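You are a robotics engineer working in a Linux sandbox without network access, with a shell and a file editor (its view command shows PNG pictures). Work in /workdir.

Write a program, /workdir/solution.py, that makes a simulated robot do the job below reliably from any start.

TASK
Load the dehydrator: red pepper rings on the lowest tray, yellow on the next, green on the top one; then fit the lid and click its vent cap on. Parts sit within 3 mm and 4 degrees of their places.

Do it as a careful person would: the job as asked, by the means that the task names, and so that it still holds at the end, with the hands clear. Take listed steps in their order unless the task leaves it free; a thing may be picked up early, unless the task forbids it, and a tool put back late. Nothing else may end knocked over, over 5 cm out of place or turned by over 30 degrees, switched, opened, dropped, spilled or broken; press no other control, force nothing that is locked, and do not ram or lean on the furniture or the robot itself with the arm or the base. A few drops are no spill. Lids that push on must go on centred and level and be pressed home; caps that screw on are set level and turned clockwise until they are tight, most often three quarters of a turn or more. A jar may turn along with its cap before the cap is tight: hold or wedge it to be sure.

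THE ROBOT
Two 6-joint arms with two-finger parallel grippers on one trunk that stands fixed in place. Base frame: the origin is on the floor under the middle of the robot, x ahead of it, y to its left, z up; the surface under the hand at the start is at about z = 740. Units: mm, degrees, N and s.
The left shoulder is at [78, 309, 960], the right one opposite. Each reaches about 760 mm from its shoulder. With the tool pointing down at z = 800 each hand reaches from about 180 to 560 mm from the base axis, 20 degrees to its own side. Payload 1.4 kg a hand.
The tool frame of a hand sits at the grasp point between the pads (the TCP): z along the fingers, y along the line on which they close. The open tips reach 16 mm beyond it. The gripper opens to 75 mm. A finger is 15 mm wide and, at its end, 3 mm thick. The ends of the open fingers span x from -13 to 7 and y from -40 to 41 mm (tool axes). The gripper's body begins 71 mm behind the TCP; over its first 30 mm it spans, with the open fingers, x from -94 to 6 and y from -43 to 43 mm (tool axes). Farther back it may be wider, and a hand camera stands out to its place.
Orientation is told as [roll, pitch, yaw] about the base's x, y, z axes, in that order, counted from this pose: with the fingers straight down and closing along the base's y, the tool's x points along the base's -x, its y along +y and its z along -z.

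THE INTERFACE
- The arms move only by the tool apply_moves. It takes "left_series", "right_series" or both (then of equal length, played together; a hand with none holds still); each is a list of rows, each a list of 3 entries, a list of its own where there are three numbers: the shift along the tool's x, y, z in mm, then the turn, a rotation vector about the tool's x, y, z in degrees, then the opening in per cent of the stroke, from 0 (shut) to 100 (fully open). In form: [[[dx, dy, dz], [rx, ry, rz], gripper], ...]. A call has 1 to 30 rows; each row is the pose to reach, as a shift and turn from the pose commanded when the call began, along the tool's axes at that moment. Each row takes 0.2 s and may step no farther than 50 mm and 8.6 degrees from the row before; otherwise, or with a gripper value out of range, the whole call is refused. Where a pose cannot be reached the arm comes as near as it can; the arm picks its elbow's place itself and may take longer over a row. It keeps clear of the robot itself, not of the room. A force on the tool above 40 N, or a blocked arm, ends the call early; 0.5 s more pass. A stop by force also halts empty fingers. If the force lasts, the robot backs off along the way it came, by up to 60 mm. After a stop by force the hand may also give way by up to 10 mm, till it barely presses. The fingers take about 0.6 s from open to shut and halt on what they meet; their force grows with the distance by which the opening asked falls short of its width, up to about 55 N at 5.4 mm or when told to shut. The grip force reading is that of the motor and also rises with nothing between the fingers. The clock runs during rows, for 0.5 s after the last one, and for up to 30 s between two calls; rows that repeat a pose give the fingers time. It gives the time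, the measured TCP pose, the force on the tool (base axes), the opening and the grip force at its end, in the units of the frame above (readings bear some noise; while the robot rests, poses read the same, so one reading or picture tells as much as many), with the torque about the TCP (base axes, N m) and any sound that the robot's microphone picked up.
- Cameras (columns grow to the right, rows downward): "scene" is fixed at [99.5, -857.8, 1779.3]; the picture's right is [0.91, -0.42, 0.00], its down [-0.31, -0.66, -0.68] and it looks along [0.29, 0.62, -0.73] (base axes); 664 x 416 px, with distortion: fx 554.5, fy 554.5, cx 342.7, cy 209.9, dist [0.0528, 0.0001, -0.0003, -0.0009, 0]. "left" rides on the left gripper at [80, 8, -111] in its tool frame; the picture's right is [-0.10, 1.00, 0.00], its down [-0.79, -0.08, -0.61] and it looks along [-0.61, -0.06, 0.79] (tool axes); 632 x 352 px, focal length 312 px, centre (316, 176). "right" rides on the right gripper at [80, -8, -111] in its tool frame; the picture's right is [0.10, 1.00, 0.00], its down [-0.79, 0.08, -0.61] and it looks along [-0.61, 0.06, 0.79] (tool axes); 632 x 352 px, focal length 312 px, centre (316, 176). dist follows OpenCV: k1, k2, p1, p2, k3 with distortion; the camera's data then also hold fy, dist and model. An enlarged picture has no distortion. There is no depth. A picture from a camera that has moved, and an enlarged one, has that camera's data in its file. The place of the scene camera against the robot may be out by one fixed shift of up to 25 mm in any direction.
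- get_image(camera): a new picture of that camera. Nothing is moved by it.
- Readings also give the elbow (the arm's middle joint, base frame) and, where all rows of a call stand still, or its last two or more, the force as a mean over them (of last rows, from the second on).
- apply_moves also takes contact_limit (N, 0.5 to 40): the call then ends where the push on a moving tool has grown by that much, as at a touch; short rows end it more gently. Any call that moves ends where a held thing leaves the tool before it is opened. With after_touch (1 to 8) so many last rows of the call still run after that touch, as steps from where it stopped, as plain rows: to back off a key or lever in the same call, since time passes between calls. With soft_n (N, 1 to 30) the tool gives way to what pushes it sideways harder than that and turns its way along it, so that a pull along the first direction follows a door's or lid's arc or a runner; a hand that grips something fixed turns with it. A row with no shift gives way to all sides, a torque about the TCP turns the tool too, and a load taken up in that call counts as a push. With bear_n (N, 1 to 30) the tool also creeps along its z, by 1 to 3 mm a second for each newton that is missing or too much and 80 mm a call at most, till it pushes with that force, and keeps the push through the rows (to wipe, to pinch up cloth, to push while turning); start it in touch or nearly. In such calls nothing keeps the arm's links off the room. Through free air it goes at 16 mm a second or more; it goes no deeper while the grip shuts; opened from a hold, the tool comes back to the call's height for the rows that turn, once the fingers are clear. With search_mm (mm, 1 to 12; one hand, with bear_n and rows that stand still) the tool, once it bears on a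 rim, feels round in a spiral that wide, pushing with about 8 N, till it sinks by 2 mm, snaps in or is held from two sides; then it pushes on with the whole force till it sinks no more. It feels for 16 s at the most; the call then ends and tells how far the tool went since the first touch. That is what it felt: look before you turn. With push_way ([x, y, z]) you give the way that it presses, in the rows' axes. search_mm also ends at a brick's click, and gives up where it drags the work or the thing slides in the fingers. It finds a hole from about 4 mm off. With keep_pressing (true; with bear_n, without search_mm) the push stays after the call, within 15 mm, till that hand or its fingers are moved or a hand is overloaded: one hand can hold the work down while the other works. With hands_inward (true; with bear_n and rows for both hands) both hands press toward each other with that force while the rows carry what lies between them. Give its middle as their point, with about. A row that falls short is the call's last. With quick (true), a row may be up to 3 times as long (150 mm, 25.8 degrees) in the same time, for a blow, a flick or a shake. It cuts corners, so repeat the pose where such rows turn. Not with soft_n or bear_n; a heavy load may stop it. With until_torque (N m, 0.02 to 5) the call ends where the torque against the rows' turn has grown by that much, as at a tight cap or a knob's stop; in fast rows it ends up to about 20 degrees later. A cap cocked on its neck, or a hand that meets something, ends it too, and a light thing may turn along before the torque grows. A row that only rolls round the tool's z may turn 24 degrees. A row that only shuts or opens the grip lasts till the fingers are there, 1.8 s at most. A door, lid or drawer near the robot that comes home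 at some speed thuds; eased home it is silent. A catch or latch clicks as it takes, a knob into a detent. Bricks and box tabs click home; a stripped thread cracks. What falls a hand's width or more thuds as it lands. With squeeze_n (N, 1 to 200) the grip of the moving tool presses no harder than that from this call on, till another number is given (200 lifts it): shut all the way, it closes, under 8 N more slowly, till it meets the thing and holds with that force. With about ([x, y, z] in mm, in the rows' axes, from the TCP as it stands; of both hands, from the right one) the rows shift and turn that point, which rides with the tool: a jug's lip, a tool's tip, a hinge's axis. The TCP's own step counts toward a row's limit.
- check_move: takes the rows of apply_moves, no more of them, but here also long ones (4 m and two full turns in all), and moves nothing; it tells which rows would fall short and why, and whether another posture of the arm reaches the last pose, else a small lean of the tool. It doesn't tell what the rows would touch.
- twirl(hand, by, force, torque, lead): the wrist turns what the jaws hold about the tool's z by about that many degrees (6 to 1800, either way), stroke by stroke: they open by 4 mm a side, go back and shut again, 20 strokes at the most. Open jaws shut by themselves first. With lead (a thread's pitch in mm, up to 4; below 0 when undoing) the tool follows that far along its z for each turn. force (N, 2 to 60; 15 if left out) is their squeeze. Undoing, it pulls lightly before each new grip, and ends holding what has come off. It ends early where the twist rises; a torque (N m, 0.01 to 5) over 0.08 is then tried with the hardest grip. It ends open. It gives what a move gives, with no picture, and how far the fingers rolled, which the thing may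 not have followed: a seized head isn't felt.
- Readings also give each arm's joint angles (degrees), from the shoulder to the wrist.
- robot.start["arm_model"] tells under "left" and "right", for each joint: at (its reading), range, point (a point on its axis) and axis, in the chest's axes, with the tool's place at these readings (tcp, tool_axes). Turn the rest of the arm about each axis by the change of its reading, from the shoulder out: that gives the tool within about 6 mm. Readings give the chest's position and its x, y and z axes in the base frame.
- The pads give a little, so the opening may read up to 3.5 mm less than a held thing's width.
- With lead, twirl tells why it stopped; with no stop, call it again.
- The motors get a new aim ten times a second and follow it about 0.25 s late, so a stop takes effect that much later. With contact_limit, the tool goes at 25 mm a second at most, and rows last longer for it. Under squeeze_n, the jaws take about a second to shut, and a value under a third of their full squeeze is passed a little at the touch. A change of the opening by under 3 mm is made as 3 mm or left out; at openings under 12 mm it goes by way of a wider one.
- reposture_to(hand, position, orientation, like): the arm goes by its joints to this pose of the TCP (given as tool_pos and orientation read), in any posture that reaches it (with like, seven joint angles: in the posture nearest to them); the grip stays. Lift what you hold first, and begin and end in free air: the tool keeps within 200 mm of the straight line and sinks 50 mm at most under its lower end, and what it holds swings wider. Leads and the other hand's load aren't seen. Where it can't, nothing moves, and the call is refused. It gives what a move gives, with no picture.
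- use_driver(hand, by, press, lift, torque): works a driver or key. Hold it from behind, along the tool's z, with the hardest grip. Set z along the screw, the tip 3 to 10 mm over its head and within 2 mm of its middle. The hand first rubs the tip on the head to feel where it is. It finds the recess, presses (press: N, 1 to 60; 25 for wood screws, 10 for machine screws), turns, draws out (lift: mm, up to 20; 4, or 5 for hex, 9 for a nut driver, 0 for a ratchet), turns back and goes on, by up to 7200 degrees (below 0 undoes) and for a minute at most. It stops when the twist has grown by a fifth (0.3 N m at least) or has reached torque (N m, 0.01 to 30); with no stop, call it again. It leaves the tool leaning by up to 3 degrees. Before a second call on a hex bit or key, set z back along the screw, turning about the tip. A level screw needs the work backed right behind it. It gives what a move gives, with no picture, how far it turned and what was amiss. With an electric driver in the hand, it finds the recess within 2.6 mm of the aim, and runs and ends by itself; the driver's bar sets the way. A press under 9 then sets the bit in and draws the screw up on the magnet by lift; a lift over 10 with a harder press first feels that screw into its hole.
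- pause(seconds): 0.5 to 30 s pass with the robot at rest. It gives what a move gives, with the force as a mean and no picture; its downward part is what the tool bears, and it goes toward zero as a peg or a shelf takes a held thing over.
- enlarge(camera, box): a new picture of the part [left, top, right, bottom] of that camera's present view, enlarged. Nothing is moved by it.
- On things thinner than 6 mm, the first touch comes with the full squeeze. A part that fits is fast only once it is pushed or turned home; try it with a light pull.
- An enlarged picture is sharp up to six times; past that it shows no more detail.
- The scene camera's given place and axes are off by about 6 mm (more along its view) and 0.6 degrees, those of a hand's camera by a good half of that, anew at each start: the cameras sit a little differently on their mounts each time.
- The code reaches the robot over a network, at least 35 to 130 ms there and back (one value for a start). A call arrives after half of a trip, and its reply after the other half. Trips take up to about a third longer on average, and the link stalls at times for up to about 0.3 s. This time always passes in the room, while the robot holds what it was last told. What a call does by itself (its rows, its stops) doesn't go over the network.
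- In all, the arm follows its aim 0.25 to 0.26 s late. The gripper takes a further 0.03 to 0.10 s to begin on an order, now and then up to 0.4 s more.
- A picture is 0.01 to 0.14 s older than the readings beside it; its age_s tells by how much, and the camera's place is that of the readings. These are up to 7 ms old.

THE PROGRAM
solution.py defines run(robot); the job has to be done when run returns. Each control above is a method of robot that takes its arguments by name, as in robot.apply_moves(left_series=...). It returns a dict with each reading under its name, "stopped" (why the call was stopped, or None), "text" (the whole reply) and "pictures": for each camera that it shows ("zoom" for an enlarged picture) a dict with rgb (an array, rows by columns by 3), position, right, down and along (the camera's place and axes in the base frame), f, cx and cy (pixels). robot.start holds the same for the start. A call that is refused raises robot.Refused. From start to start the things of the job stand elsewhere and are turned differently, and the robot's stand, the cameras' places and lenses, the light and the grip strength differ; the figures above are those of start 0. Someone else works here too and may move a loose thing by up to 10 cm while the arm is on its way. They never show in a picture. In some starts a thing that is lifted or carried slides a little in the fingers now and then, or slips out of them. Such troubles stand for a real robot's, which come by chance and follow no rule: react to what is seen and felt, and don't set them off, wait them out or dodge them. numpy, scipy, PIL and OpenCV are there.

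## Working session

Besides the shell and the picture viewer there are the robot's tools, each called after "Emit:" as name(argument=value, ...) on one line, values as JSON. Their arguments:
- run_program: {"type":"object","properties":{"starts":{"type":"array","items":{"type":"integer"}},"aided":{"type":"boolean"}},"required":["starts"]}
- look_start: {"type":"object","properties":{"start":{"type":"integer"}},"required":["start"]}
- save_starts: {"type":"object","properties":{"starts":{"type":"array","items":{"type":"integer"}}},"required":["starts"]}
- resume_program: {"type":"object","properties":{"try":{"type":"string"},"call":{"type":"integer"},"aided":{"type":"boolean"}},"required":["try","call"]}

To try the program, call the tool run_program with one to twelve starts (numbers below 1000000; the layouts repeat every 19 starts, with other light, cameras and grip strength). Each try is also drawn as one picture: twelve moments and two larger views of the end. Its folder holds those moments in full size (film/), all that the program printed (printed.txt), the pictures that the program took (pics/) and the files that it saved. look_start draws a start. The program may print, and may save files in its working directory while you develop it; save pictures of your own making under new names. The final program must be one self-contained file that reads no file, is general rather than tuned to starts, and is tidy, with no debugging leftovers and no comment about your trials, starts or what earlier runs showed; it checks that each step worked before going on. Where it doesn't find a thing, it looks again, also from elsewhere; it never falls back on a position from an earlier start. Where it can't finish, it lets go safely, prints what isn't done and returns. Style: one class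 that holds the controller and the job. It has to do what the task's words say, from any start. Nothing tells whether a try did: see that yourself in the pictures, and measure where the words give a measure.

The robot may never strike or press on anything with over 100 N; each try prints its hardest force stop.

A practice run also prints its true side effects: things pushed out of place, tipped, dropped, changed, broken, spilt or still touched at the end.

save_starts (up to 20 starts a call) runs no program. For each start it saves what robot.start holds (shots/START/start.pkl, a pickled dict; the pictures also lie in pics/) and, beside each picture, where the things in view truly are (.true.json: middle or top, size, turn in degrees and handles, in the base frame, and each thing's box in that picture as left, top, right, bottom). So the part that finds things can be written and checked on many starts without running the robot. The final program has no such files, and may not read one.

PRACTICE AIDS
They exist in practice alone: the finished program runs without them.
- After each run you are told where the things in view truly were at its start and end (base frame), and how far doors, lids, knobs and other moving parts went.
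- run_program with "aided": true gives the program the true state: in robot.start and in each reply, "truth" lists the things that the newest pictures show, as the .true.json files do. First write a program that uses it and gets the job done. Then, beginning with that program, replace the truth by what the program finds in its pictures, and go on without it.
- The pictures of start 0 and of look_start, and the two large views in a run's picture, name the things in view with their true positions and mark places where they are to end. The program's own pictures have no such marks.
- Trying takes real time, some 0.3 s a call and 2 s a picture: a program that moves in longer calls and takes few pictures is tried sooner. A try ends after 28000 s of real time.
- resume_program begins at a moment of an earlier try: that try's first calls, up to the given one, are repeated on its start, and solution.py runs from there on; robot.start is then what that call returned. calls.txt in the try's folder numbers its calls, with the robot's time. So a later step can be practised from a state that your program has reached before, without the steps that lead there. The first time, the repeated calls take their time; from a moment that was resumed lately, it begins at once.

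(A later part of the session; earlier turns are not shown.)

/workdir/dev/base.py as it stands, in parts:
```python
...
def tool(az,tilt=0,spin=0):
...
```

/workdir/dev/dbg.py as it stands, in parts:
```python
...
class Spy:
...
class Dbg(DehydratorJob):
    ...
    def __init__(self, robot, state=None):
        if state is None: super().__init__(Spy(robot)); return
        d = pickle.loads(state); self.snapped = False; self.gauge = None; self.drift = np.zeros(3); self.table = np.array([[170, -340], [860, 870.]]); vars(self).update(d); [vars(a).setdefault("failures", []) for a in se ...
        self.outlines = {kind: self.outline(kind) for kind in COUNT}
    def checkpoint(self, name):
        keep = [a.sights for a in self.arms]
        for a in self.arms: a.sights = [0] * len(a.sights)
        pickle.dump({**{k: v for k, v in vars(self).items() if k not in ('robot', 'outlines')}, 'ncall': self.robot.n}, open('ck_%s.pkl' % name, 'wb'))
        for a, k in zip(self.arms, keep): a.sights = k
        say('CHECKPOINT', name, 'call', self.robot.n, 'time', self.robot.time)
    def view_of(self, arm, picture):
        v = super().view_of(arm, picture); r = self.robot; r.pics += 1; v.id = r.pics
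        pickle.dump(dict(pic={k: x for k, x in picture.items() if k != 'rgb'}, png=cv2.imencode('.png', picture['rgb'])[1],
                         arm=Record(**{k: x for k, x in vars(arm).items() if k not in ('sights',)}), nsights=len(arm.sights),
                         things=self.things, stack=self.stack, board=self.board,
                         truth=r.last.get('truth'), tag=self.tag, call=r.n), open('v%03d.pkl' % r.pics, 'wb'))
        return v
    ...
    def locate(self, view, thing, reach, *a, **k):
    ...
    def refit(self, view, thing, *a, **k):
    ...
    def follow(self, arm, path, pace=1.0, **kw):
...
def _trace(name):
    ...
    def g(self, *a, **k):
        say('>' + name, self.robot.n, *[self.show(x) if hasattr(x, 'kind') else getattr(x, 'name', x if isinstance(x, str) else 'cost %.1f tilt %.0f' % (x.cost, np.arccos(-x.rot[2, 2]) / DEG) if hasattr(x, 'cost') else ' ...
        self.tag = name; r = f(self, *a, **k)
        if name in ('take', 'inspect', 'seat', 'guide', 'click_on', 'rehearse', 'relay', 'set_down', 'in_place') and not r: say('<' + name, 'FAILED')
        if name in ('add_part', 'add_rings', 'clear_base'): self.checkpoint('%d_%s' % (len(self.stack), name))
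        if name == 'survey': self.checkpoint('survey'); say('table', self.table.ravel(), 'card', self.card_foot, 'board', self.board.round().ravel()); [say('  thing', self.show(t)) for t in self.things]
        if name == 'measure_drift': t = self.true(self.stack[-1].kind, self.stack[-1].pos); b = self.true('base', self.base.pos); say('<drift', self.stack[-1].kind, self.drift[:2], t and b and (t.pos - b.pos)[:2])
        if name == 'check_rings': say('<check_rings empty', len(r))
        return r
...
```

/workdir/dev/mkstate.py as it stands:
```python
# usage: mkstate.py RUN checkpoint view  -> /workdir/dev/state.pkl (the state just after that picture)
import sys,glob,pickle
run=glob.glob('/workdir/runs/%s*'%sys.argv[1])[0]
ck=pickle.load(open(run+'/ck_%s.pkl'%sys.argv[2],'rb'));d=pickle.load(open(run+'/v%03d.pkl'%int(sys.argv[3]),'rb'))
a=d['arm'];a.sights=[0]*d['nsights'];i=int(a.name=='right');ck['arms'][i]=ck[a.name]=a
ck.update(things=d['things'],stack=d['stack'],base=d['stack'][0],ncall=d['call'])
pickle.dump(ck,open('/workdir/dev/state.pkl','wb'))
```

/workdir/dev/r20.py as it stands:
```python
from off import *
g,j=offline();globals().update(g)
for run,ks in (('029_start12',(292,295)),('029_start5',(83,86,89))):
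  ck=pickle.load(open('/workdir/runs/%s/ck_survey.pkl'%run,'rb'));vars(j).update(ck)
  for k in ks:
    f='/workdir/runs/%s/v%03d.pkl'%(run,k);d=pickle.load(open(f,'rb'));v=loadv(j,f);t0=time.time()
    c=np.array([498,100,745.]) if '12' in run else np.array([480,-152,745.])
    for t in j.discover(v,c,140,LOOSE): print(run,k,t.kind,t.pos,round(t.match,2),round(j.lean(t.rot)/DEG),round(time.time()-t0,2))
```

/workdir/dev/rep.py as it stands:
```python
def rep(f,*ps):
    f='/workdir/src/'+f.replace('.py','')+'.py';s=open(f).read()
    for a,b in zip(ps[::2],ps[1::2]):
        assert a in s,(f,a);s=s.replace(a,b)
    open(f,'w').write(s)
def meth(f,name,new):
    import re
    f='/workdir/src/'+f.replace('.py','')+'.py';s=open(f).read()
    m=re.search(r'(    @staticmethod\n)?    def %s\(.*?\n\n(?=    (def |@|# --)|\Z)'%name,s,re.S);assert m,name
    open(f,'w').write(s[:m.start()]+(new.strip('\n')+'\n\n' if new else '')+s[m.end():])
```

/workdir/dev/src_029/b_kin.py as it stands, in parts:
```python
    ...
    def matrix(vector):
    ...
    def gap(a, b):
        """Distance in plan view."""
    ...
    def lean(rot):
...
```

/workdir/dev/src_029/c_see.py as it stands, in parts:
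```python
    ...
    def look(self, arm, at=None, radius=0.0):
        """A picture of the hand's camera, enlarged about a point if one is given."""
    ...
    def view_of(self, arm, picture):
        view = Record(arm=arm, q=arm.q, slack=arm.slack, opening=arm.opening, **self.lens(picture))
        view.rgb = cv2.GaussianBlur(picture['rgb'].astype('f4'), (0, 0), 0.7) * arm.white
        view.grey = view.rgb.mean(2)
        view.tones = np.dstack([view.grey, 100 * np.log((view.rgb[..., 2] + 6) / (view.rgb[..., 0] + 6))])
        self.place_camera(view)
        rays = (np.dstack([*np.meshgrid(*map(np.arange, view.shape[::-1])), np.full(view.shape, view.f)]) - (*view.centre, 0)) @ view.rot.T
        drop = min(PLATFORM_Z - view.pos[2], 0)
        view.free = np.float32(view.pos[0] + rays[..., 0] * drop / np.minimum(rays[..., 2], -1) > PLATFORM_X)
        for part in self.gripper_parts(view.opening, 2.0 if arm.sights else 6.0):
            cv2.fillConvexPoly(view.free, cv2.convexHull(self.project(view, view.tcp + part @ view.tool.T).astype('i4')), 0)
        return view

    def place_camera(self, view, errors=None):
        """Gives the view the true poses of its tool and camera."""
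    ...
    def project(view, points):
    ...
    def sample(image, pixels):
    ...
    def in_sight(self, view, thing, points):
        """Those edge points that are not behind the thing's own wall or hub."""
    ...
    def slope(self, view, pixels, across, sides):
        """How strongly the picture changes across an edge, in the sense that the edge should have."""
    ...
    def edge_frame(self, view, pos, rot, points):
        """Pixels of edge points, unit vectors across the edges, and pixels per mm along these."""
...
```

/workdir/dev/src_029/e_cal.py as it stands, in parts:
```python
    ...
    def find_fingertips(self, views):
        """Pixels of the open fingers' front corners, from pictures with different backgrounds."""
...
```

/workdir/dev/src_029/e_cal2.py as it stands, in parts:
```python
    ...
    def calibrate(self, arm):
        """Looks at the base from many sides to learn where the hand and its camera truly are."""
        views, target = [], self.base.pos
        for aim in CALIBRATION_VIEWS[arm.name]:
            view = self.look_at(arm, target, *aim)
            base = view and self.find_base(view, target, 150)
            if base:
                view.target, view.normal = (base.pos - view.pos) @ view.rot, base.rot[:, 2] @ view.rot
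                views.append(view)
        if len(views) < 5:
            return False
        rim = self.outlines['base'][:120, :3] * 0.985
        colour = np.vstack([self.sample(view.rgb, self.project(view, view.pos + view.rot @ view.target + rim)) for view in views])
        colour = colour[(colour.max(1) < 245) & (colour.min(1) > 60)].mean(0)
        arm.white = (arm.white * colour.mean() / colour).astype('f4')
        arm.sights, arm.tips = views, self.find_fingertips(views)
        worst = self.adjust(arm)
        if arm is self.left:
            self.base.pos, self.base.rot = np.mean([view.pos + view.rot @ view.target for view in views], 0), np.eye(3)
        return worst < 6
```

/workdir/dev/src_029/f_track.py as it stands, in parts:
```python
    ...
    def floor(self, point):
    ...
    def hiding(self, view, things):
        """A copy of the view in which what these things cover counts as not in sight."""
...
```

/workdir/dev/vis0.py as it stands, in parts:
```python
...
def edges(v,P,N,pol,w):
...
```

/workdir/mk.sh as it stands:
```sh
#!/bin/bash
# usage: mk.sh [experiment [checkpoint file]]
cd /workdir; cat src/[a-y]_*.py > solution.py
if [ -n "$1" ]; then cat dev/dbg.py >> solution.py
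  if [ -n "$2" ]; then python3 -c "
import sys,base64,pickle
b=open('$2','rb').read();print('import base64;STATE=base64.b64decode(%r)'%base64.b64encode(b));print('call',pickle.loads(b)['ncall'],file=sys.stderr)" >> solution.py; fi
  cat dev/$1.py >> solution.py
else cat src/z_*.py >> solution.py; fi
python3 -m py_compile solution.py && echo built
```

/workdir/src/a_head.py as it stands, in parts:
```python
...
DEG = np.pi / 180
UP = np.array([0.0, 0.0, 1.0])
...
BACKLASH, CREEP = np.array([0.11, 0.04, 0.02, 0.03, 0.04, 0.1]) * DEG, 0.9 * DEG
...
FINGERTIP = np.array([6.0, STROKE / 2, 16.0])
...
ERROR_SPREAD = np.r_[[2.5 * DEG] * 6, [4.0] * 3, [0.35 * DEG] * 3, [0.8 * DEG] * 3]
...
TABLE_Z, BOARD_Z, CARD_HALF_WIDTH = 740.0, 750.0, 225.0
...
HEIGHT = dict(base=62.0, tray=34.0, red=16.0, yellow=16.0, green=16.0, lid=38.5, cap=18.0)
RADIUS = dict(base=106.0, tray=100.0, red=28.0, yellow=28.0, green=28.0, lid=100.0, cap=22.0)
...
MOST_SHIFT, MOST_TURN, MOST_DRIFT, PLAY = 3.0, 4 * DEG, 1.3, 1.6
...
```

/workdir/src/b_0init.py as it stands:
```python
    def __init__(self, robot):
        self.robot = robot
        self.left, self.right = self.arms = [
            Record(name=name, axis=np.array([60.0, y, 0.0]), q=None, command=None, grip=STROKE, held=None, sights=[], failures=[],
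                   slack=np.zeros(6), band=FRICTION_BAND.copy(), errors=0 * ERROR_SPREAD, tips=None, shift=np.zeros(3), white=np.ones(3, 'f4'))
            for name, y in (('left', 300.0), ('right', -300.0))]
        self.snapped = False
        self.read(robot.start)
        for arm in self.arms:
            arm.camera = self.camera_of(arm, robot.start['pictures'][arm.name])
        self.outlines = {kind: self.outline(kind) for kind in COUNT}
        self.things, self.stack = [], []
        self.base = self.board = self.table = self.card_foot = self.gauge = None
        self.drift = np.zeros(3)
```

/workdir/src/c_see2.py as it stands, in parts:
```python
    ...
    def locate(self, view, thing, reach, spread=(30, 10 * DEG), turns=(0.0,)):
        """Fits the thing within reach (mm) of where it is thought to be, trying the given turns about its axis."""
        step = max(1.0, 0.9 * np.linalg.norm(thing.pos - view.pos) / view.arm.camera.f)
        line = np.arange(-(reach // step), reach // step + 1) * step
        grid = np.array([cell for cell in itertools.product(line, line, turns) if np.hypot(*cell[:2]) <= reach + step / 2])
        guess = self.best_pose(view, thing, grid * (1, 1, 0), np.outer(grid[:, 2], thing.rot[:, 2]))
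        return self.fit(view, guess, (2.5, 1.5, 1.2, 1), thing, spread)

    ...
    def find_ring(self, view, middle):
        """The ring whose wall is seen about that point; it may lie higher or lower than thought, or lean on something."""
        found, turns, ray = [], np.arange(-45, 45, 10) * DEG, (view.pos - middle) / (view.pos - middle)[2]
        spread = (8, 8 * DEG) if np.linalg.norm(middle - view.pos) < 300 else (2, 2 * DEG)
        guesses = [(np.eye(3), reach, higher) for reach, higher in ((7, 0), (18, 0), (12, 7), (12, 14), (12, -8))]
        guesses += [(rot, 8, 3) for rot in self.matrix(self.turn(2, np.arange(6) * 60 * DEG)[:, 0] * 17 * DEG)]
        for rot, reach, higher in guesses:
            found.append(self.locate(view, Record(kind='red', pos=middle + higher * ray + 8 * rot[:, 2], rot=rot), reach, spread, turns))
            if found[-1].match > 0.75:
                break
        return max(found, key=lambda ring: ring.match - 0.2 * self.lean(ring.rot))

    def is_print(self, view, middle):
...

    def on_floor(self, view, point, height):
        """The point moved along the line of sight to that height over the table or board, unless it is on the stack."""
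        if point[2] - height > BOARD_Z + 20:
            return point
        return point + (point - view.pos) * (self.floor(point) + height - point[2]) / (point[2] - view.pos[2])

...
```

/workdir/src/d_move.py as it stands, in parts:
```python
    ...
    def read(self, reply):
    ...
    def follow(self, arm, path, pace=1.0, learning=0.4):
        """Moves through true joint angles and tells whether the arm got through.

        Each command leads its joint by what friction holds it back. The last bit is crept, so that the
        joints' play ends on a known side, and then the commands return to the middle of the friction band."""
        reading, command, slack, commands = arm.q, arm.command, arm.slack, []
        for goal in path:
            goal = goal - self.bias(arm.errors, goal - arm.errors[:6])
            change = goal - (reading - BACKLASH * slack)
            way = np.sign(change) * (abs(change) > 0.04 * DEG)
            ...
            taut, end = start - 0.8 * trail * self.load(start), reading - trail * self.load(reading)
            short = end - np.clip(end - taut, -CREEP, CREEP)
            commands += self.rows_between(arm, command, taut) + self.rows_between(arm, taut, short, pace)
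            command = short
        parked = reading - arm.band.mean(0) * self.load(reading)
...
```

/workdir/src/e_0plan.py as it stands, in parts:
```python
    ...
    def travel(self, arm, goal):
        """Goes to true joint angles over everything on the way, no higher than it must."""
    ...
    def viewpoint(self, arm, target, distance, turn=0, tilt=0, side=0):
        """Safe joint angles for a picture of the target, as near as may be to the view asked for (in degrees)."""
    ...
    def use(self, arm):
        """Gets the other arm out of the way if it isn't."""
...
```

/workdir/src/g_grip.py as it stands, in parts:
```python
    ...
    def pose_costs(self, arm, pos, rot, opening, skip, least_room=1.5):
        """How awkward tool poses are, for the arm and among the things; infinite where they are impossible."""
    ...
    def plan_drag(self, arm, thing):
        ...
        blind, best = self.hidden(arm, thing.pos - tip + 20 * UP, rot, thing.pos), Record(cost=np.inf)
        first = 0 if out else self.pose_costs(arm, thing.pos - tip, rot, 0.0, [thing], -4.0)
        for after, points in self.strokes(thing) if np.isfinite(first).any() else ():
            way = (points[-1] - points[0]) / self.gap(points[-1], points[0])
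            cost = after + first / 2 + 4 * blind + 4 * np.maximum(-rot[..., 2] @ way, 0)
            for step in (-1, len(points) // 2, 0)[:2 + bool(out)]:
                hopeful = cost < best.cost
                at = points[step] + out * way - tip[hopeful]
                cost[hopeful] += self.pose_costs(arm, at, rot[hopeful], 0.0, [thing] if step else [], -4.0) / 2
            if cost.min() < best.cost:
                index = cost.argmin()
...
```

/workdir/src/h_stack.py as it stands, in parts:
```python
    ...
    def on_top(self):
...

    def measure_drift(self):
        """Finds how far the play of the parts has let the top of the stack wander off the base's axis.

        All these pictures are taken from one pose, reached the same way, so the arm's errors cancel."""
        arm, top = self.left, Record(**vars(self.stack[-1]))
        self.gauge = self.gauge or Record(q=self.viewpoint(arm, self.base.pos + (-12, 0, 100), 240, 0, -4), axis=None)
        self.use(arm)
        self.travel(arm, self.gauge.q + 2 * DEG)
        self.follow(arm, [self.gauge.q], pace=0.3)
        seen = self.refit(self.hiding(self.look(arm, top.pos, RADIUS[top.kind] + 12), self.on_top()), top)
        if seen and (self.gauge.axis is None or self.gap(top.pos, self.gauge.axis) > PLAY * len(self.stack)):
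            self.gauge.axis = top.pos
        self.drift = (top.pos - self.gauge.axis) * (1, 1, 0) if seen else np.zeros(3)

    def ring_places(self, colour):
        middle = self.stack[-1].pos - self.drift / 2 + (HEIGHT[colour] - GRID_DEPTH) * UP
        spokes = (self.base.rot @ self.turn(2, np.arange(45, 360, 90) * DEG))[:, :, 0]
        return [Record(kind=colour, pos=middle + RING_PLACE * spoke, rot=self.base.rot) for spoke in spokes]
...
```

```bash
cd /workdir/dev; cp -r ../src src_034; cat > p35.py <<'EOF'
from rep import *
meth('c_see','best_pose','''
    def best_pose(self, view, thing, shifts, turns):
        """The thing moved by that shift and turn (of two equally long lists) which meets the most edges."""
        points = self.in_sight(view, thing, self.outlines[thing.kind])
        points = points[::1 + len(points) // 250]
        pos, rot, score = thing.pos + shifts, self.matrix(turns) @ thing.rot, np.zeros(len(shifts))
        for batch in np.array_split(np.arange(len(shifts)), 1 + len(shifts) // 400):
            pixels, across, _ = self.edge_frame(view, pos[batch], rot[batch], points)
            score[batch] = (np.tanh(self.slope(view, pixels, across, points[:, 6:]) / 20) * self.sample(view.free, pixels)).sum(1)
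        return Record(kind=thing.kind, pos=pos[score.argmax()], rot=rot[score.argmax()])
''')
rep('c_see','2.0 if arm.sights else 6.0','2.0 if arm.calibrated else 6.0')
rep('b_0init','held=None, sights=[], failures=[],','held=None, calibrated=False, failures=[],','errors=0 * ERROR_SPREAD, tips=None, shift','errors=0 * ERROR_SPREAD, shift')
meth('e_cal','adjust','''
    def adjust(self, arm, views):
        """Fits the arm's errors to its views of the base and of its fingertips; returns the worst miss.

        The right arm is also shifted so that it sees the base where the left one does."""
        def misses(errors):
            for view in views:
                self.place_camera(view, errors)
            places = np.array([view.pos + view.rot @ view.target for view in views])
            middle = np.r_[places[:, :2].mean(0), TABLE_Z + HEIGHT['base']]
            leans = np.array([view.rot[:2] @ view.normal for view in views])
            tips = views[0].tcp + (FINGERTIP * [(1, -1, 1), (1, 1, 1)]) @ views[0].tool.T
            tips = np.zeros(4) if seen_tips is None else (self.project(views[0], tips) - seen_tips).ravel()
            shift = arm.shift + (self.base.pos - middle) * (arm is self.right)
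            return np.r_[(places - middle).ravel(), leans.ravel() / (0.2 * DEG), tips / 0.4, errors / ERROR_SPREAD, shift / 5]

        seen_tips = self.find_fingertips(views)
        result = least_squares(misses, arm.errors, x_scale=ERROR_SPREAD)
        shift = 5 * result.fun[-3:] * (1, 1, 0)
        arm.errors, arm.axis, arm.shift, arm.calibrated = result.x, arm.axis - arm.shift + shift, shift, True
        for view in views:
            self.place_camera(view)
        return abs(result.fun[:3 * len(views)]).max()
''')
rep('e_cal2','''        arm.sights, arm.tips = views, self.find_fingertips(views)
        worst = self.adjust(arm)
''','''        worst = self.adjust(arm, views)
''')
rep('c_see2','''        for rot, reach, higher in guesses:
            found.append(self.locate(view, Record(kind='red', pos=middle + higher * ray + 8 * rot[:, 2], rot=rot), reach, spread, turns))
            if found[-1].match > 0.75:
                break
        return max(found, key=lambda ring: ring.match - 0.2 * self.lean(ring.rot))
''','''        for rot, reach, higher in guesses:
            if middle[2] + higher > TABLE_Z + 3 and all(ring.match < 0.75 for ring in found):
                found.append(self.locate(view, Record(kind='red', pos=middle + higher * ray + 8 * rot[:, 2], rot=rot), reach, spread, turns))
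        return max(found, key=lambda ring: ring.match - 0.2 * self.lean(ring.rot) - 0.008 * abs(ring.pos[2] - 8 - middle[2]))
''')
rep('g_grip','''        first = 0 if out else self.pose_costs(arm, thing.pos - tip, rot, 0.0, [thing], -4.0)
''','''        first = 0 if out else self.pose_costs(arm, thing.pos - tip + 4 * UP, rot, 0.0, [thing], 3.0)
''','''            for step in (-1, len(points) // 2, 0)[:2 + bool(out)]:
                hopeful = cost < best.cost
                at = points[step] + out * way - tip[hopeful]
                cost[hopeful] += self.pose_costs(arm, at, rot[hopeful], 0.0, [thing] if step else [], -4.0) / 2
''','''            stations = [(points[-1] + 15 * way, [thing]), (points[len(points) // 2], [thing])] + [(points[0], [])] * bool(out)
            for point, skip in stations:
                hopeful = cost < best.cost
                cost[hopeful] += self.pose_costs(arm, point + out * way - tip[hopeful] + 4 * UP, rot[hopeful], 0.0, skip, 3.0) / 2
''')
meth('h_stack','measure_drift','''
    def measure_drift(self):
        """Finds how far the play of the parts has let the top of the stack wander off the base's axis.

        All these pictures are taken from one pose, reached the same way, so the arm's errors cancel."""
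        arm, top, rise = self.left, Record(**vars(self.stack[-1])), (self.stack[-1].pos - self.base.pos)[2]
        self.gauge = self.gauge or Record(q=self.viewpoint(arm, self.base.pos + (-12, 0, 100), 240, 0, -4), foot=None)
        self.use(arm)
        self.travel(arm, self.gauge.q + 2 * DEG)
        self.follow(arm, [self.gauge.q], pace=0.3)
        view, self.drift = self.look(arm, top.pos, RADIUS[top.kind] + 12), np.zeros(3)
        if not self.refit(self.hiding(view, self.on_top()), top):
            return
        if self.gauge.foot is None or self.gap(top.pos, self.gauge.foot) > PLAY * len(self.stack):
            self.gauge.foot = top.pos - rise * UP
        self.drift = (self.along_sight(view, top.pos, self.gauge.foot[2] + rise) - self.gauge.foot) * (1, 1, 0)
''')
meth('c_see2','on_floor','''
    @staticmethod
    def along_sight(view, point, z):
        """The point moved along the line of sight to that height."""
        return point + (point - view.pos) * (z - point[2]) / (point[2] - view.pos[2])

    def on_floor(self, view, point, height):
        """The point moved along the line of sight to that height over the table or board, unless it is on the stack."""
        return point if point[2] - height > BOARD_Z + 20 else self.along_sight(view, point, self.floor(point) + height)
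''')
rep('d_move','''            short = end - np.clip(end - taut, -CREEP, CREEP)
''','''            straight = (end - taut) * CREEP / max(abs(end - taut).max(), CREEP)
            short = end - (straight if pace < 0.5 else np.clip(end - taut, -CREEP, CREEP))
''')
EOF
python3 p35.py
python3 - <<'EOF'
import re
s=open('/workdir/dev/dbg.py').read()
s=s.replace('''        keep = [a.sights for a in self.arms]
        for a in self.arms: a.sights = [0] * len(a.sights)
''','').replace('''        for a, k in zip(self.arms, keep): a.sights = k
''','').replace("nsights=len(arm.sights)","nsights=int(arm.calibrated)").replace('''[vars(a).setdefault("failures", []) for a in self.arms];''','''[(vars(a).setdefault("failures", []), vars(a).setdefault("calibrated", True)) for a in self.arms];''')
s=s.replace("self.robot = Spy(robot, d['ncall'])","self.robot = Spy(robot, d['ncall'])\n        if self.gauge and hasattr(self.gauge, 'axis'): self.gauge.foot = self.gauge.axis")
open('/workdir/dev/dbg.py','w').write(s)
s=open('/workdir/dev/off.py').read()
s=s.replace("a.sights=[0]*d['nsights'];","a.calibrated=bool(d['nsights']);").replace("a.sights=[0]\n","a.calibrated=True\n")
open('/workdir/dev/off.py','w').write(s)
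s=open('/workdir/dev/mkstate.py').read()
s=s.replace("a.sights=[0]*d['nsights'];","a.calibrated=bool(d['nsights']);")
open('/workdir/dev/mkstate.py','w').write(s)
EOF
cd /workdir; ./mk.sh full; cd dev; python3 r21.py 034_start2; python3 r20.py
```

```text
built
start 102 MB 0.6
views 12 190 MB 0.8
map 248 MB 1.0
note 2 248 MB 2.2
note 5 248 MB 3.4
note 11 248 MB 5.8
note 11 248 MB 7.1
note 13 248 MB 9.4
note 15 248 MB 13.4
note 15 248 MB 14.3
note 16 248 MB 15.9
note 17 248 MB 17.0
note 17 248 MB 18.1
note 17 248 MB 19.2
note 18 248 MB 20.1
029_start12 292 green [502.78  98.64 759.39] 0.98 15 1.64
029_start12 295 green [502.11  97.09 759.57] 0.96 15 1.67
029_start5 83 yellow [ 377.09 -246.1   768.59] 0.86 2 3.78
029_start5 83 red [ 488.52 -151.85  765.78] 0.85 3 3.78
029_start5 83 yellow [ 591.43 -252.85  763.33] 0.57 1 3.78
029_start5 86 yellow [ 376.71 -244.02  768.91] 0.88 2 1.62
029_start5 86 red [ 488.03 -150.62  766.15] 0.85 2 1.62
029_start5 86 yellow [ 598.03 -259.66  756.66] 0.47 1 1.62
029_start5 89 red [ 485.51 -150.6   768.91] 0.88 2 2.56
029_start5 89 yellow [ 375.09 -243.67  770.79] 0.82 1 2.56
029_start5 89 yellow [ 590.06 -254.25  763.03] 0.55 1 2.56
```

Emit:
run_program(starts=[21,22,23,25,28,29,30,32,36,38], aided=true)

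```text
start 21: the program ran to its end; ended at 1395 s after 785 calls; force stops 0; side effects: none; picture: runs/035_start21/film.png
truly, at the start (base frame, mm): dehydrator base middle [440.0, 220.0, 771.0], turned -87.0 degrees; drying tray middle [277.0, 454.0, 757.0], turned 3.0 degrees; red pepper ring middle [325.0, -150.0, 758.0], turned 10.0 degrees; red pepper ring middle [239.0, -64.0, 758.0], turned 23.0 degrees; red pepper ring middle [411.0, -149.0, 758.0], turned 73.0 degrees; red pepper ring middle [252.0, 51.0, 758.0], turned -102.0 degrees; drying tray middle [308.0, 696.0, 757.0], turned 7.0 degrees; yellow pepper ring middle [326.0, 21.0, 758.0], turned 82.0 degrees; yellow pepper ring middle [336.0, -332.0, 748.0], turned 41.0 degrees; yellow pepper ring middle [238.0, -148.0, 758.0], turned 36.0 degrees; yellow pepper ring middle [438.0, -276.0, 758.0], turned 114.0 degrees; drying tray middle [528.0, 509.0, 757.0], turned -11.0 degrees; green pepper ring middle [437.0, -49.0, 758.0], turned 106.0 degrees; green pepper ring middle [304.0, -233.0, 758.0], turned 151.0 degrees; green pepper ring middle [471.0, 48.0, 755.0], turned -178.0 degrees; green pepper ring middle [328.0, -62.0, 758.0], turned 65.0 degrees
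truly, at the end (base frame, mm): dehydrator base middle [440.0, 220.0, 771.0], turned -87.0 degrees; drying tray middle [439.0, 219.0, 812.0], turned -56.0 degrees; red pepper ring middle [403.0, 177.0, 807.0], turned -178.0 degrees; red pepper ring middle [481.0, 181.0, 807.0], turned 93.0 degrees; red pepper ring middle [476.0, 259.0, 807.0], turned 93.0 degrees; red pepper ring middle [398.0, 255.0, 807.0], turned -85.0 degrees; drying tray middle [439.0, 220.0, 839.0], turned -67.0 degrees; yellow pepper ring middle [399.0, 257.0, 834.0], turned 91.0 degrees; yellow pepper ring middle [480.0, 182.0, 834.0], turned 93.0 degrees; yellow pepper ring middle [403.0, 180.0, 834.0], turned 5.0 degrees; yellow pepper ring middle [476.0, 262.0, 834.0], turned -87.0 degrees; drying tray middle [439.0, 220.0, 866.0], turned -46.0 degrees; green pepper ring middle [479.0, 184.0, 861.0], turned 93.0 degrees; green pepper ring middle [403.0, 179.0, 861.0], turned -87.0 degrees; green pepper ring middle [476.0, 261.0, 861.0], turned -177.0 degrees; green pepper ring middle [400.0, 257.0, 861.0], turned 91.0 degrees

start 22: the program ran to its end; ended at 1506 s after 791 calls; force stops 0; side effects: none; picture: runs/035_start22/film.png
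truly, at the start (base frame, mm): dehydrator base middle [463.0, 318.0, 771.0], turned -90.0 degrees; drying tray middle [333.0, 542.0, 757.0], turned 2.0 degrees; red pepper ring middle [375.0, -50.0, 758.0], turned 10.0 degrees; red pepper ring middle [334.0, 32.0, 758.0], turned -80.0 degrees; red pepper ring middle [278.0, -242.0, 748.0], turned -157.0 degrees; red pepper ring middle [341.0, 121.0, 758.0], turned -136.0 degrees; drying tray middle [327.0, 813.0, 757.0], turned 87.0 degrees; yellow pepper ring middle [640.0, 239.0, 748.0], turned -147.0 degrees; yellow pepper ring middle [414.0, -199.0, 755.0], turned -148.0 degrees; yellow pepper ring middle [288.0, -48.0, 758.0], turned 36.0 degrees; yellow pepper ring middle [494.0, -150.0, 758.0], turned -175.0 degrees; drying tray middle [576.0, 608.0, 757.0], turned 12.0 degrees; green pepper ring middle [498.0, 31.0, 758.0], turned -98.0 degrees; green pepper ring middle [666.0, -178.0, 748.0], turned 41.0 degrees; green pepper ring middle [518.0, 154.0, 755.0], turned -107.0 degrees; green pepper ring middle [420.0, 150.0, 758.0], turned 99.0 degrees
truly, at the end (base frame, mm): dehydrator base middle [463.0, 318.0, 771.0], turned -90.0 degrees; drying tray middle [462.0, 317.0, 812.0], turned -40.0 degrees; red pepper ring middle [424.0, 279.0, 807.0], turned 91.0 degrees; red pepper ring middle [501.0, 356.0, 807.0], turned 1.0 degrees; red pepper ring middle [500.0, 278.0, 807.0], turned -89.0 degrees; red pepper ring middle [424.0, 355.0, 807.0], turned -92.0 degrees; drying tray middle [461.0, 317.0, 839.0], turned 30.0 degrees; yellow pepper ring middle [500.0, 279.0, 834.0], turned -180.0 degrees; yellow pepper ring middle [423.0, 356.0, 834.0], turned -1.0 degrees; yellow pepper ring middle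 [423.0, 279.0, 834.0], turned 89.0 degrees; yellow pepper ring middle [501.0, 357.0, 834.0], turned -89.0 degrees; drying tray middle [460.0, 318.0, 866.0], turned -19.0 degrees; green pepper ring middle [499.0, 279.0, 861.0], turned -90.0 degrees; green pepper ring middle [423.0, 279.0, 861.0], turned 90.0 degrees; green pepper ring middle [500.0, 357.0, 861.0], turned -89.0 degrees; green pepper ring middle [422.0, 356.0, 861.0], turned 89.0 degrees

start 23: the program ran to its end; ended at 1298 s after 742 calls; force stops 0; side effects: none; picture: runs/035_start23/film.png
truly, at the start (base frame, mm): dehydrator base middle [454.0, 262.0, 771.0], turned -95.0 degrees; drying tray middle [275.0, 519.0, 757.0], turned 5.0 degrees; red pepper ring middle [355.0, -89.0, 758.0], turned -171.0 degrees; red pepper ring middle [230.0, -15.0, 758.0], turned 24.0 degrees; red pepper ring middle [561.0, 88.0, 748.0], turned -54.0 degrees; red pepper ring middle [228.0, 71.0, 758.0], turned 54.0 degrees; drying tray middle [396.0, 772.0, 757.0], turned 94.0 degrees; yellow pepper ring middle [316.0, 71.0, 758.0], turned 83.0 degrees; yellow pepper ring middle [272.0, -189.0, 758.0], turned -46.0 degrees; yellow pepper ring middle [273.0, -94.0, 758.0], turned 81.0 degrees; yellow pepper ring middle [428.0, -129.0, 758.0], turned -77.0 degrees; drying tray middle [499.0, 500.0, 757.0], turned -1.0 degrees; green pepper ring middle [442.0, -19.0, 758.0], turned -151.0 degrees; green pepper ring middle [322.0, -290.0, 748.0], turned -13.0 degrees; green pepper ring middle [402.0, 73.0, 758.0], turned 79.0 degrees; green pepper ring middle [318.0, -12.0, 758.0], turned 66.0 degrees
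truly, at the end (base frame, mm): dehydrator base middle [454.0, 262.0, 771.0], turned -95.0 degrees; drying tray middle [454.0, 263.0, 812.0], turned -54.0 degrees; red pepper ring middle [418.0, 304.0, 807.0], turned -96.0 degrees; red pepper ring middle [413.0, 227.0, 807.0], turned 88.0 degrees; red pepper ring middle [490.0, 221.0, 807.0], turned -94.0 degrees; red pepper ring middle [496.0, 299.0, 807.0], turned -5.0 degrees; drying tray middle [454.0, 263.0, 866.0], turned 36.0 degrees; yellow pepper ring middle [418.0, 304.0, 834.0], turned 85.0 degrees; yellow pepper ring middle [489.0, 221.0, 834.0], turned -4.0 degrees; yellow pepper ring middle [412.0, 227.0, 834.0], turned 176.0 degrees; yellow pepper ring middle [494.0, 299.0, 834.0], turned -3.0 degrees; drying tray middle [453.0, 263.0, 839.0], turned -24.0 degrees; green pepper ring middle [490.0, 221.0, 861.0], turned 177.0 degrees; green pepper ring middle [495.0, 298.0, 861.0], turned 176.0 degrees; green pepper ring middle [419.0, 303.0, 861.0], turned 84.0 degrees; green pepper ring middle [413.0, 227.0, 861.0], turned 177.0 degrees

start 25: the program ran to its end; ended at 1571 s after 850 calls; force stops 0; side effects: none; picture: runs/035_start25/film.png
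truly, at the start (base frame, mm): dehydrator base middle [509.0, 362.0, 771.0], turned -89.0 degrees; drying tray middle [393.0, 613.0, 757.0], turned 0.0 degrees; red pepper ring middle [635.0, 190.0, 748.0], turned -65.0 degrees; red pepper ring middle [345.0, 95.0, 758.0], turned 23.0 degrees; red pepper ring middle [427.0, -183.0, 748.0], turned 82.0 degrees; red pepper ring middle [345.0, 181.0, 758.0], turned 53.0 degrees; drying tray middle [408.0, 846.0, 757.0], turned 7.0 degrees; yellow pepper ring middle [534.0, 138.0, 758.0], turned 65.0 degrees; yellow pepper ring middle [430.0, -77.0, 758.0], turned 25.0 degrees; yellow pepper ring middle [401.0, 4.0, 758.0], turned 98.0 degrees; yellow pepper ring middle [517.0, -78.0, 758.0], turned 40.0 degrees; drying tray middle [626.0, 630.0, 757.0], turned 14.0 degrees; green pepper ring middle [640.0, -166.0, 748.0], turned 50.0 degrees; green pepper ring middle [351.0, -144.0, 754.0], turned -12.0 degrees; green pepper ring middle [668.0, 345.0, 748.0], turned -29.0 degrees; green pepper ring middle [433.0, 96.0, 758.0], turned 64.0 degrees
truly, at the end (base frame, mm): dehydrator base middle [509.0, 362.0, 771.0], turned -89.0 degrees; drying tray middle [509.0, 362.0, 812.0], turned -30.0 degrees; red pepper ring middle [548.0, 323.0, 807.0], turned -88.0 degrees; red pepper ring middle [470.0, 400.0, 807.0], turned 92.0 degrees; red pepper ring middle [547.0, 402.0, 807.0], turned -178.0 degrees; red pepper ring middle [472.0, 323.0, 807.0], turned 91.0 degrees; drying tray middle [509.0, 361.0, 839.0], turned -39.0 degrees; yellow pepper ring middle [469.0, 399.0, 834.0], turned 92.0 degrees; yellow pepper ring middle [547.0, 401.0, 834.0], turned 92.0 degrees; yellow pepper ring middle [472.0, 322.0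, 834.0], turned -179.0 degrees; yellow pepper ring middle [549.0, 324.0, 834.0], turned 92.0 degrees; drying tray middle [509.0, 362.0, 866.0], turned -9.0 degrees; green pepper ring middle [549.0, 325.0, 861.0], turned -178.0 degrees; green pepper ring middle [547.0, 402.0, 861.0], turned 91.0 degrees; green pepper ring middle [472.0, 323.0, 861.0], turned -177.0 degrees; green pepper ring middle [469.0, 399.0, 861.0], turned 90.0 degrees

start 28: the program ran to its end; ended at 1437 s after 783 calls; force stops 0; side effects: none; picture: runs/035_start28/film.png
truly, at the start (base frame, mm): dehydrator base middle [460.0, 206.0, 771.0], turned 1.0 degrees; drying tray middle [271.0, 435.0, 757.0], turned 1.0 degrees; red pepper ring middle [330.0, -145.0, 758.0], turned 9.0 degrees; red pepper ring middle [244.0, -58.0, 758.0], turned 23.0 degrees; red pepper ring middle [409.0, -335.0, 748.0], turned -48.0 degrees; red pepper ring middle [410.0, 21.0, 758.0], turned -177.0 degrees; drying tray middle [376.0, 724.0, 757.0], turned -93.0 degrees; yellow pepper ring middle [332.0, 26.0, 758.0], turned 81.0 degrees; yellow pepper ring middle [289.0, -233.0, 758.0], turned -85.0 degrees; yellow pepper ring middle [242.0, -142.0, 758.0], turned 35.0 degrees; yellow pepper ring middle [429.0, -155.0, 758.0], turned 124.0 degrees; drying tray middle [503.0, 445.0, 757.0], turned 1.0 degrees; green pepper ring middle [566.0, 43.0, 748.0], turned 161.0 degrees; green pepper ring middle [308.0, -331.0, 748.0], turned 135.0 degrees; green pepper ring middle [424.0, -65.0, 758.0], turned 89.0 degrees; green pepper ring middle [333.0, -57.0, 758.0], turned 64.0 degrees
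truly, at the end (base frame, mm): dehydrator base middle [409.0, 218.0, 771.0], turned 3.0 degrees; drying tray middle [410.0, 218.0, 812.0], turned -38.0 degrees; red pepper ring middle [448.0, 258.0, 807.0], turned 93.0 degrees; red pepper ring middle [369.0, 255.0, 807.0], turned 92.0 degrees; red pepper ring middle [450.0, 182.0, 807.0], turned 93.0 degrees; red pepper ring middle [373.0, 178.0, 807.0], turned -179.0 degrees; drying tray middle [409.0, 219.0, 866.0], turned -147.0 degrees; yellow pepper ring middle [369.0, 255.0, 834.0], turned 91.0 degrees; yellow pepper ring middle [450.0, 180.0, 834.0], turned 2.0 degrees; yellow pepper ring middle [372.0, 178.0, 834.0], turned 92.0 degrees; yellow pepper ring middle [447.0, 258.0, 834.0], turned -178.0 degrees; drying tray middle [410.0, 219.0, 839.0], turned -27.0 degrees; green pepper ring middle [447.0, 259.0, 861.0], turned -178.0 degrees; green pepper ring middle [372.0, 179.0, 861.0], turned -177.0 degrees; green pepper ring middle [450.0, 182.0, 861.0], turned 93.0 degrees; green pepper ring middle [369.0, 255.0, 861.0], turned 91.0 degrees

start 29: the program ran to its end; ended at 1467 s after 805 calls; force stops 0; side effects: none; picture: runs/035_start29/film.png
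truly, at the start (base frame, mm): dehydrator base middle [441.0, 212.0, 771.0], turned -82.0 degrees; drying tray middle [343.0, 463.0, 757.0], turned 0.0 degrees; red pepper ring middle [602.0, -291.0, 748.0], turned -5.0 degrees; red pepper ring middle [289.0, -64.0, 758.0], turned 23.0 degrees; red pepper ring middle [410.0, -335.0, 748.0], turned -91.0 degrees; red pepper ring middle [289.0, 22.0, 758.0], turned 53.0 degrees; drying tray middle [358.0, 696.0, 757.0], turned 7.0 degrees; yellow pepper ring middle [376.0, 21.0, 758.0], turned 82.0 degrees; yellow pepper ring middle [375.0, -235.0, 758.0], turned 26.0 degrees; yellow pepper ring middle [394.0, -150.0, 758.0], turned 151.0 degrees; yellow pepper ring middle [491.0, -249.0, 758.0], turned 117.0 degrees; drying tray middle [576.0, 480.0, 757.0], turned 14.0 degrees; green pepper ring middle [461.0, 29.0, 758.0], turned 60.0 degrees; green pepper ring middle [475.0, -94.0, 758.0], turned -104.0 degrees; green pepper ring middle [628.0, 83.0, 748.0], turned -37.0 degrees; green pepper ring middle [398.0, -59.0, 758.0], turned 161.0 degrees
truly, at the end (base frame, mm): dehydrator base middle [441.0, 212.0, 771.0], turned -82.0 degrees; drying tray middle [441.0, 212.0, 812.0], turned -44.0 degrees; red pepper ring middle [485.0, 179.0, 807.0], turned 97.0 degrees; red pepper ring middle [398.0, 247.0, 807.0], turned 96.0 degrees; red pepper ring middle [475.0, 255.0, 807.0], turned -83.0 degrees; red pepper ring middle [407.0, 169.0, 807.0], turned 99.0 degrees; drying tray middle [442.0, 212.0, 839.0], turned -52.0 degrees; yellow pepper ring middle [397.0, 245.0, 834.0], turned 97.0 degrees; yellow pepper ring middle [475.0, 255.0, 834.0], turned 98.0 degrees; yellow pepper ring middle [486.0, 179.0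, 834.0], turned -173.0 degrees; yellow pepper ring middle [409.0, 169.0, 834.0], turned -171.0 degrees; drying tray middle [441.0, 213.0, 866.0], turned -22.0 degrees; green pepper ring middle [397.0, 245.0, 861.0], turned 97.0 degrees; green pepper ring middle [474.0, 256.0, 861.0], turned -83.0 degrees; green pepper ring middle [408.0, 168.0, 861.0], turned -81.0 degrees; green pepper ring middle [484.0, 179.0, 861.0], turned -171.0 degrees

start 30: the program ran to its end; ended at 1496 s after 792 calls; force stops 0; side effects: none; picture: runs/035_start30/film.png
truly, at the start (base frame, mm): dehydrator base middle [463.0, 218.0, 771.0], turned -90.0 degrees; drying tray middle [339.0, 442.0, 757.0], turned 0.0 degrees; red pepper ring middle [431.0, -51.0, 758.0], turned 121.0 degrees; red pepper ring middle [343.0, -55.0, 758.0], turned 23.0 degrees; red pepper ring middle [349.0, -135.0, 758.0], turned 5.0 degrees; red pepper ring middle [404.0, 35.0, 758.0], turned 63.0 degrees; drying tray middle [385.0, 694.0, 757.0], turned 4.0 degrees; yellow pepper ring middle [646.0, 88.0, 748.0], turned 100.0 degrees; yellow pepper ring middle [458.0, -258.0, 758.0], turned 75.0 degrees; yellow pepper ring middle [312.0, -334.0, 748.0], turned -123.0 degrees; yellow pepper ring middle [638.0, -307.0, 748.0], turned -179.0 degrees; drying tray middle [576.0, 480.0, 757.0], turned 14.0 degrees; green pepper ring middle [425.0, -152.0, 758.0], turned -59.0 degrees; green pepper ring middle [341.0, -226.0, 758.0], turned 32.0 degrees; green pepper ring middle [502.0, 56.0, 758.0], turned 121.0 degrees; green pepper ring middle [513.0, -148.0, 758.0], turned 51.0 degrees
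truly, at the end (base frame, mm): dehydrator base middle [463.0, 218.0, 771.0], turned -90.0 degrees; drying tray middle [463.0, 219.0, 812.0], turned -40.0 degrees; red pepper ring middle [502.0, 257.0, 807.0], turned 178.0 degrees; red pepper ring middle [425.0, 257.0, 807.0], turned 90.0 degrees; red pepper ring middle [502.0, 179.0, 807.0], turned 0.0 degrees; red pepper ring middle [424.0, 180.0, 807.0], turned 89.0 degrees; drying tray middle [462.0, 219.0, 839.0], turned -60.0 degrees; yellow pepper ring middle [500.0, 258.0, 834.0], turned 89.0 degrees; yellow pepper ring middle [424.0, 257.0, 834.0], turned 178.0 degrees; yellow pepper ring middle [424.0, 181.0, 834.0], turned -89.0 degrees; yellow pepper ring middle [501.0, 179.0, 834.0], turned 180.0 degrees; drying tray middle [462.0, 219.0, 866.0], turned -20.0 degrees; green pepper ring middle [500.0, 258.0, 861.0], turned -1.0 degrees; green pepper ring middle [424.0, 180.0, 861.0], turned 0.0 degrees; green pepper ring middle [501.0, 180.0, 861.0], turned 91.0 degrees; green pepper ring middle [423.0, 257.0, 861.0], turned 91.0 degrees

start 32: the program ran to its end; ended at 1410 s after 791 calls; force stops 0; side effects: none; picture: runs/035_start32/film.png
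truly, at the start (base frame, mm): dehydrator base middle [413.0, 268.0, 771.0], turned -90.0 degrees; drying tray middle [303.0, 510.0, 757.0], turned 4.0 degrees; red pepper ring middle [322.0, -78.0, 758.0], turned 8.0 degrees; red pepper ring middle [435.0, 17.0, 758.0], turned -87.0 degrees; red pepper ring middle [466.0, -81.0, 755.0], turned -165.0 degrees; red pepper ring middle [444.0, 98.0, 758.0], turned -110.0 degrees; drying tray middle [308.0, 746.0, 757.0], turned 7.0 degrees; yellow pepper ring middle [586.0, 228.0, 748.0], turned 22.0 degrees; yellow pepper ring middle [374.0, -284.0, 748.0], turned -155.0 degrees; yellow pepper ring middle [255.0, -148.0, 758.0], turned 83.0 degrees; yellow pepper ring middle [498.0, -238.0, 748.0], turned 113.0 degrees; drying tray middle [623.0, 638.0, 757.0], turned -179.0 degrees; green pepper ring middle [540.0, 69.0, 748.0], turned 162.0 degrees; green pepper ring middle [246.0, -265.0, 748.0], turned -133.0 degrees; green pepper ring middle [329.0, 93.0, 758.0], turned -175.0 degrees; green pepper ring middle [307.0, 15.0, 758.0], turned -20.0 degrees
truly, at the end (base frame, mm): dehydrator base middle [413.0, 268.0, 771.0], turned -90.0 degrees; drying tray middle [412.0, 268.0, 812.0], turned -40.0 degrees; red pepper ring middle [374.0, 230.0, 807.0], turned 90.0 degrees; red pepper ring middle [452.0, 230.0, 807.0], turned -90.0 degrees; red pepper ring middle [451.0, 307.0, 807.0], turned -92.0 degrees; red pepper ring middle [373.0, 307.0, 807.0], turned -92.0 degrees; drying tray middle [412.0, 268.0, 839.0], turned -50.0 degrees; yellow pepper ring middle [374.0, 307.0, 834.0], turned 90.0 degrees; yellow pepper ring middle [374.0, 229.0, 834.0], turned -90.0 degrees; yellow pepper ring middle [451.0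, 228.0, 834.0], turned 89.0 degrees; yellow pepper ring middle [451.0, 308.0, 834.0], turned -90.0 degrees; drying tray middle [411.0, 268.0, 866.0], turned 150.0 degrees; green pepper ring middle [451.0, 307.0, 861.0], turned 180.0 degrees; green pepper ring middle [372.0, 229.0, 861.0], turned 0.0 degrees; green pepper ring middle [451.0, 228.0, 861.0], turned -179.0 degrees; green pepper ring middle [373.0, 306.0, 861.0], turned -3.0 degrees

start 36: the program ran to its end; ended at 1415 s after 787 calls; force stops 0; side effects: none; picture: runs/035_start36/film.png
truly, at the start (base frame, mm): dehydrator base middle [413.0, 218.0, 771.0], turned -90.0 degrees; drying tray middle [288.0, 448.0, 757.0], turned -3.0 degrees; red pepper ring middle [337.0, -114.0, 758.0], turned -101.0 degrees; red pepper ring middle [409.0, 59.0, 758.0], turned -10.0 degrees; red pepper ring middle [462.0, -323.0, 748.0], turned 1.0 degrees; red pepper ring middle [430.0, -153.0, 758.0], turned -143.0 degrees; drying tray middle [266.0, 704.0, 757.0], turned 67.0 degrees; yellow pepper ring middle [578.0, 86.0, 748.0], turned 165.0 degrees; yellow pepper ring middle [325.0, -235.0, 758.0], turned 26.0 degrees; yellow pepper ring middle [238.0, -148.0, 758.0], turned 36.0 degrees; yellow pepper ring middle [324.0, -329.0, 748.0], turned 163.0 degrees; drying tray middle [536.0, 573.0, 757.0], turned -4.0 degrees; green pepper ring middle [411.0, -64.0, 758.0], turned 12.0 degrees; green pepper ring middle [238.0, -235.0, 758.0], turned 33.0 degrees; green pepper ring middle [498.0, 61.0, 748.0], turned -69.0 degrees; green pepper ring middle [319.0, -21.0, 758.0], turned 179.0 degrees
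truly, at the end (base frame, mm): dehydrator base middle [413.0, 218.0, 771.0], turned -90.0 degrees; drying tray middle [413.0, 218.0, 812.0], turned -39.0 degrees; red pepper ring middle [373.0, 256.0, 807.0], turned -91.0 degrees; red pepper ring middle [374.0, 178.0, 807.0], turned 91.0 degrees; red pepper ring middle [451.0, 180.0, 807.0], turned -179.0 degrees; red pepper ring middle [450.0, 256.0, 807.0], turned -89.0 degrees; drying tray middle [412.0, 217.0, 839.0], turned 1.0 degrees; yellow pepper ring middle [451.0, 178.0, 834.0], turned 91.0 degrees; yellow pepper ring middle [449.0, 256.0, 834.0], turned 91.0 degrees; yellow pepper ring middle [374.0, 255.0, 834.0], turned 0.0 degrees; yellow pepper ring middle [373.0, 178.0, 834.0], turned -90.0 degrees; drying tray middle [412.0, 216.0, 866.0], turned -40.0 degrees; green pepper ring middle [451.0, 178.0, 861.0], turned 0.0 degrees; green pepper ring middle [450.0, 255.0, 861.0], turned 180.0 degrees; green pepper ring middle [372.0, 178.0, 861.0], turned -90.0 degrees; green pepper ring middle [374.0, 255.0, 861.0], turned -179.0 degrees

start 38: the program ran to its end; ended at 1978 s after 1074 calls; force stops 0; side effects: none; picture: runs/035_start38/film.png
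truly, at the start (base frame, mm): dehydrator base middle [513.0, 168.0, 771.0], turned -90.0 degrees; drying tray middle [374.0, 406.0, 757.0], turned -4.0 degrees; red pepper ring middle [420.0, -213.0, 758.0], turned 95.0 degrees; red pepper ring middle [327.0, -104.0, 758.0], turned 25.0 degrees; red pepper ring middle [515.0, -211.0, 758.0], turned -164.0 degrees; red pepper ring middle [331.0, 30.0, 758.0], turned -35.0 degrees; drying tray middle [408.0, 646.0, 757.0], turned 7.0 degrees; yellow pepper ring middle [684.0, 164.0, 748.0], turned 42.0 degrees; yellow pepper ring middle [459.0, -300.0, 758.0], turned -155.0 degrees; yellow pepper ring middle [376.0, -375.0, 748.0], turned -81.0 degrees; yellow pepper ring middle [546.0, -372.0, 748.0], turned -77.0 degrees; drying tray middle [619.0, 422.0, 757.0], turned 5.0 degrees; green pepper ring middle [333.0, -275.0, 758.0], turned 35.0 degrees; green pepper ring middle [413.0, -58.0, 758.0], turned 1.0 degrees; green pepper ring middle [500.0, -133.0, 758.0], turned 165.0 degrees; dehydrator lid middle [744.0, -228.0, 759.0], turned -40.0 degrees
truly, at the end (base frame, mm): dehydrator base middle [513.0, 168.0, 771.0], turned -90.0 degrees; drying tray middle [512.0, 169.0, 812.0], turned -39.0 degrees; red pepper ring middle [551.0, 208.0, 807.0], turned -180.0 degrees; red pepper ring middle [474.0, 207.0, 807.0], turned 91.0 degrees; red pepper ring middle [551.0, 129.0, 807.0], turned 1.0 degrees; red pepper ring middle [473.0, 130.0, 807.0], turned 0.0 degrees; drying tray middle [512.0, 169.0, 839.0], turned -60.0 degrees; yellow pepper ring middle [473.0, 208.0, 834.0], turned 88.0 degrees; yellow pepper ring middle [473.0, 130.0, 834.0], turned -88.0 degrees; yellow pepper ring middle [550.0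, 207.0, 834.0], turned -91.0 degrees; yellow pepper ring middle [551.0, 130.0, 834.0], turned 0.0 degrees; drying tray middle [513.0, 169.0, 866.0], turned -30.0 degrees; green pepper ring middle [474.0, 129.0, 861.0], turned -1.0 degrees; green pepper ring middle [552.0, 207.0, 861.0], turned 91.0 degrees; green pepper ring middle [473.0, 207.0, 861.0], turned 0.0 degrees; green pepper ring middle [551.0, 130.0, 861.0], turned 180.0 degrees
```

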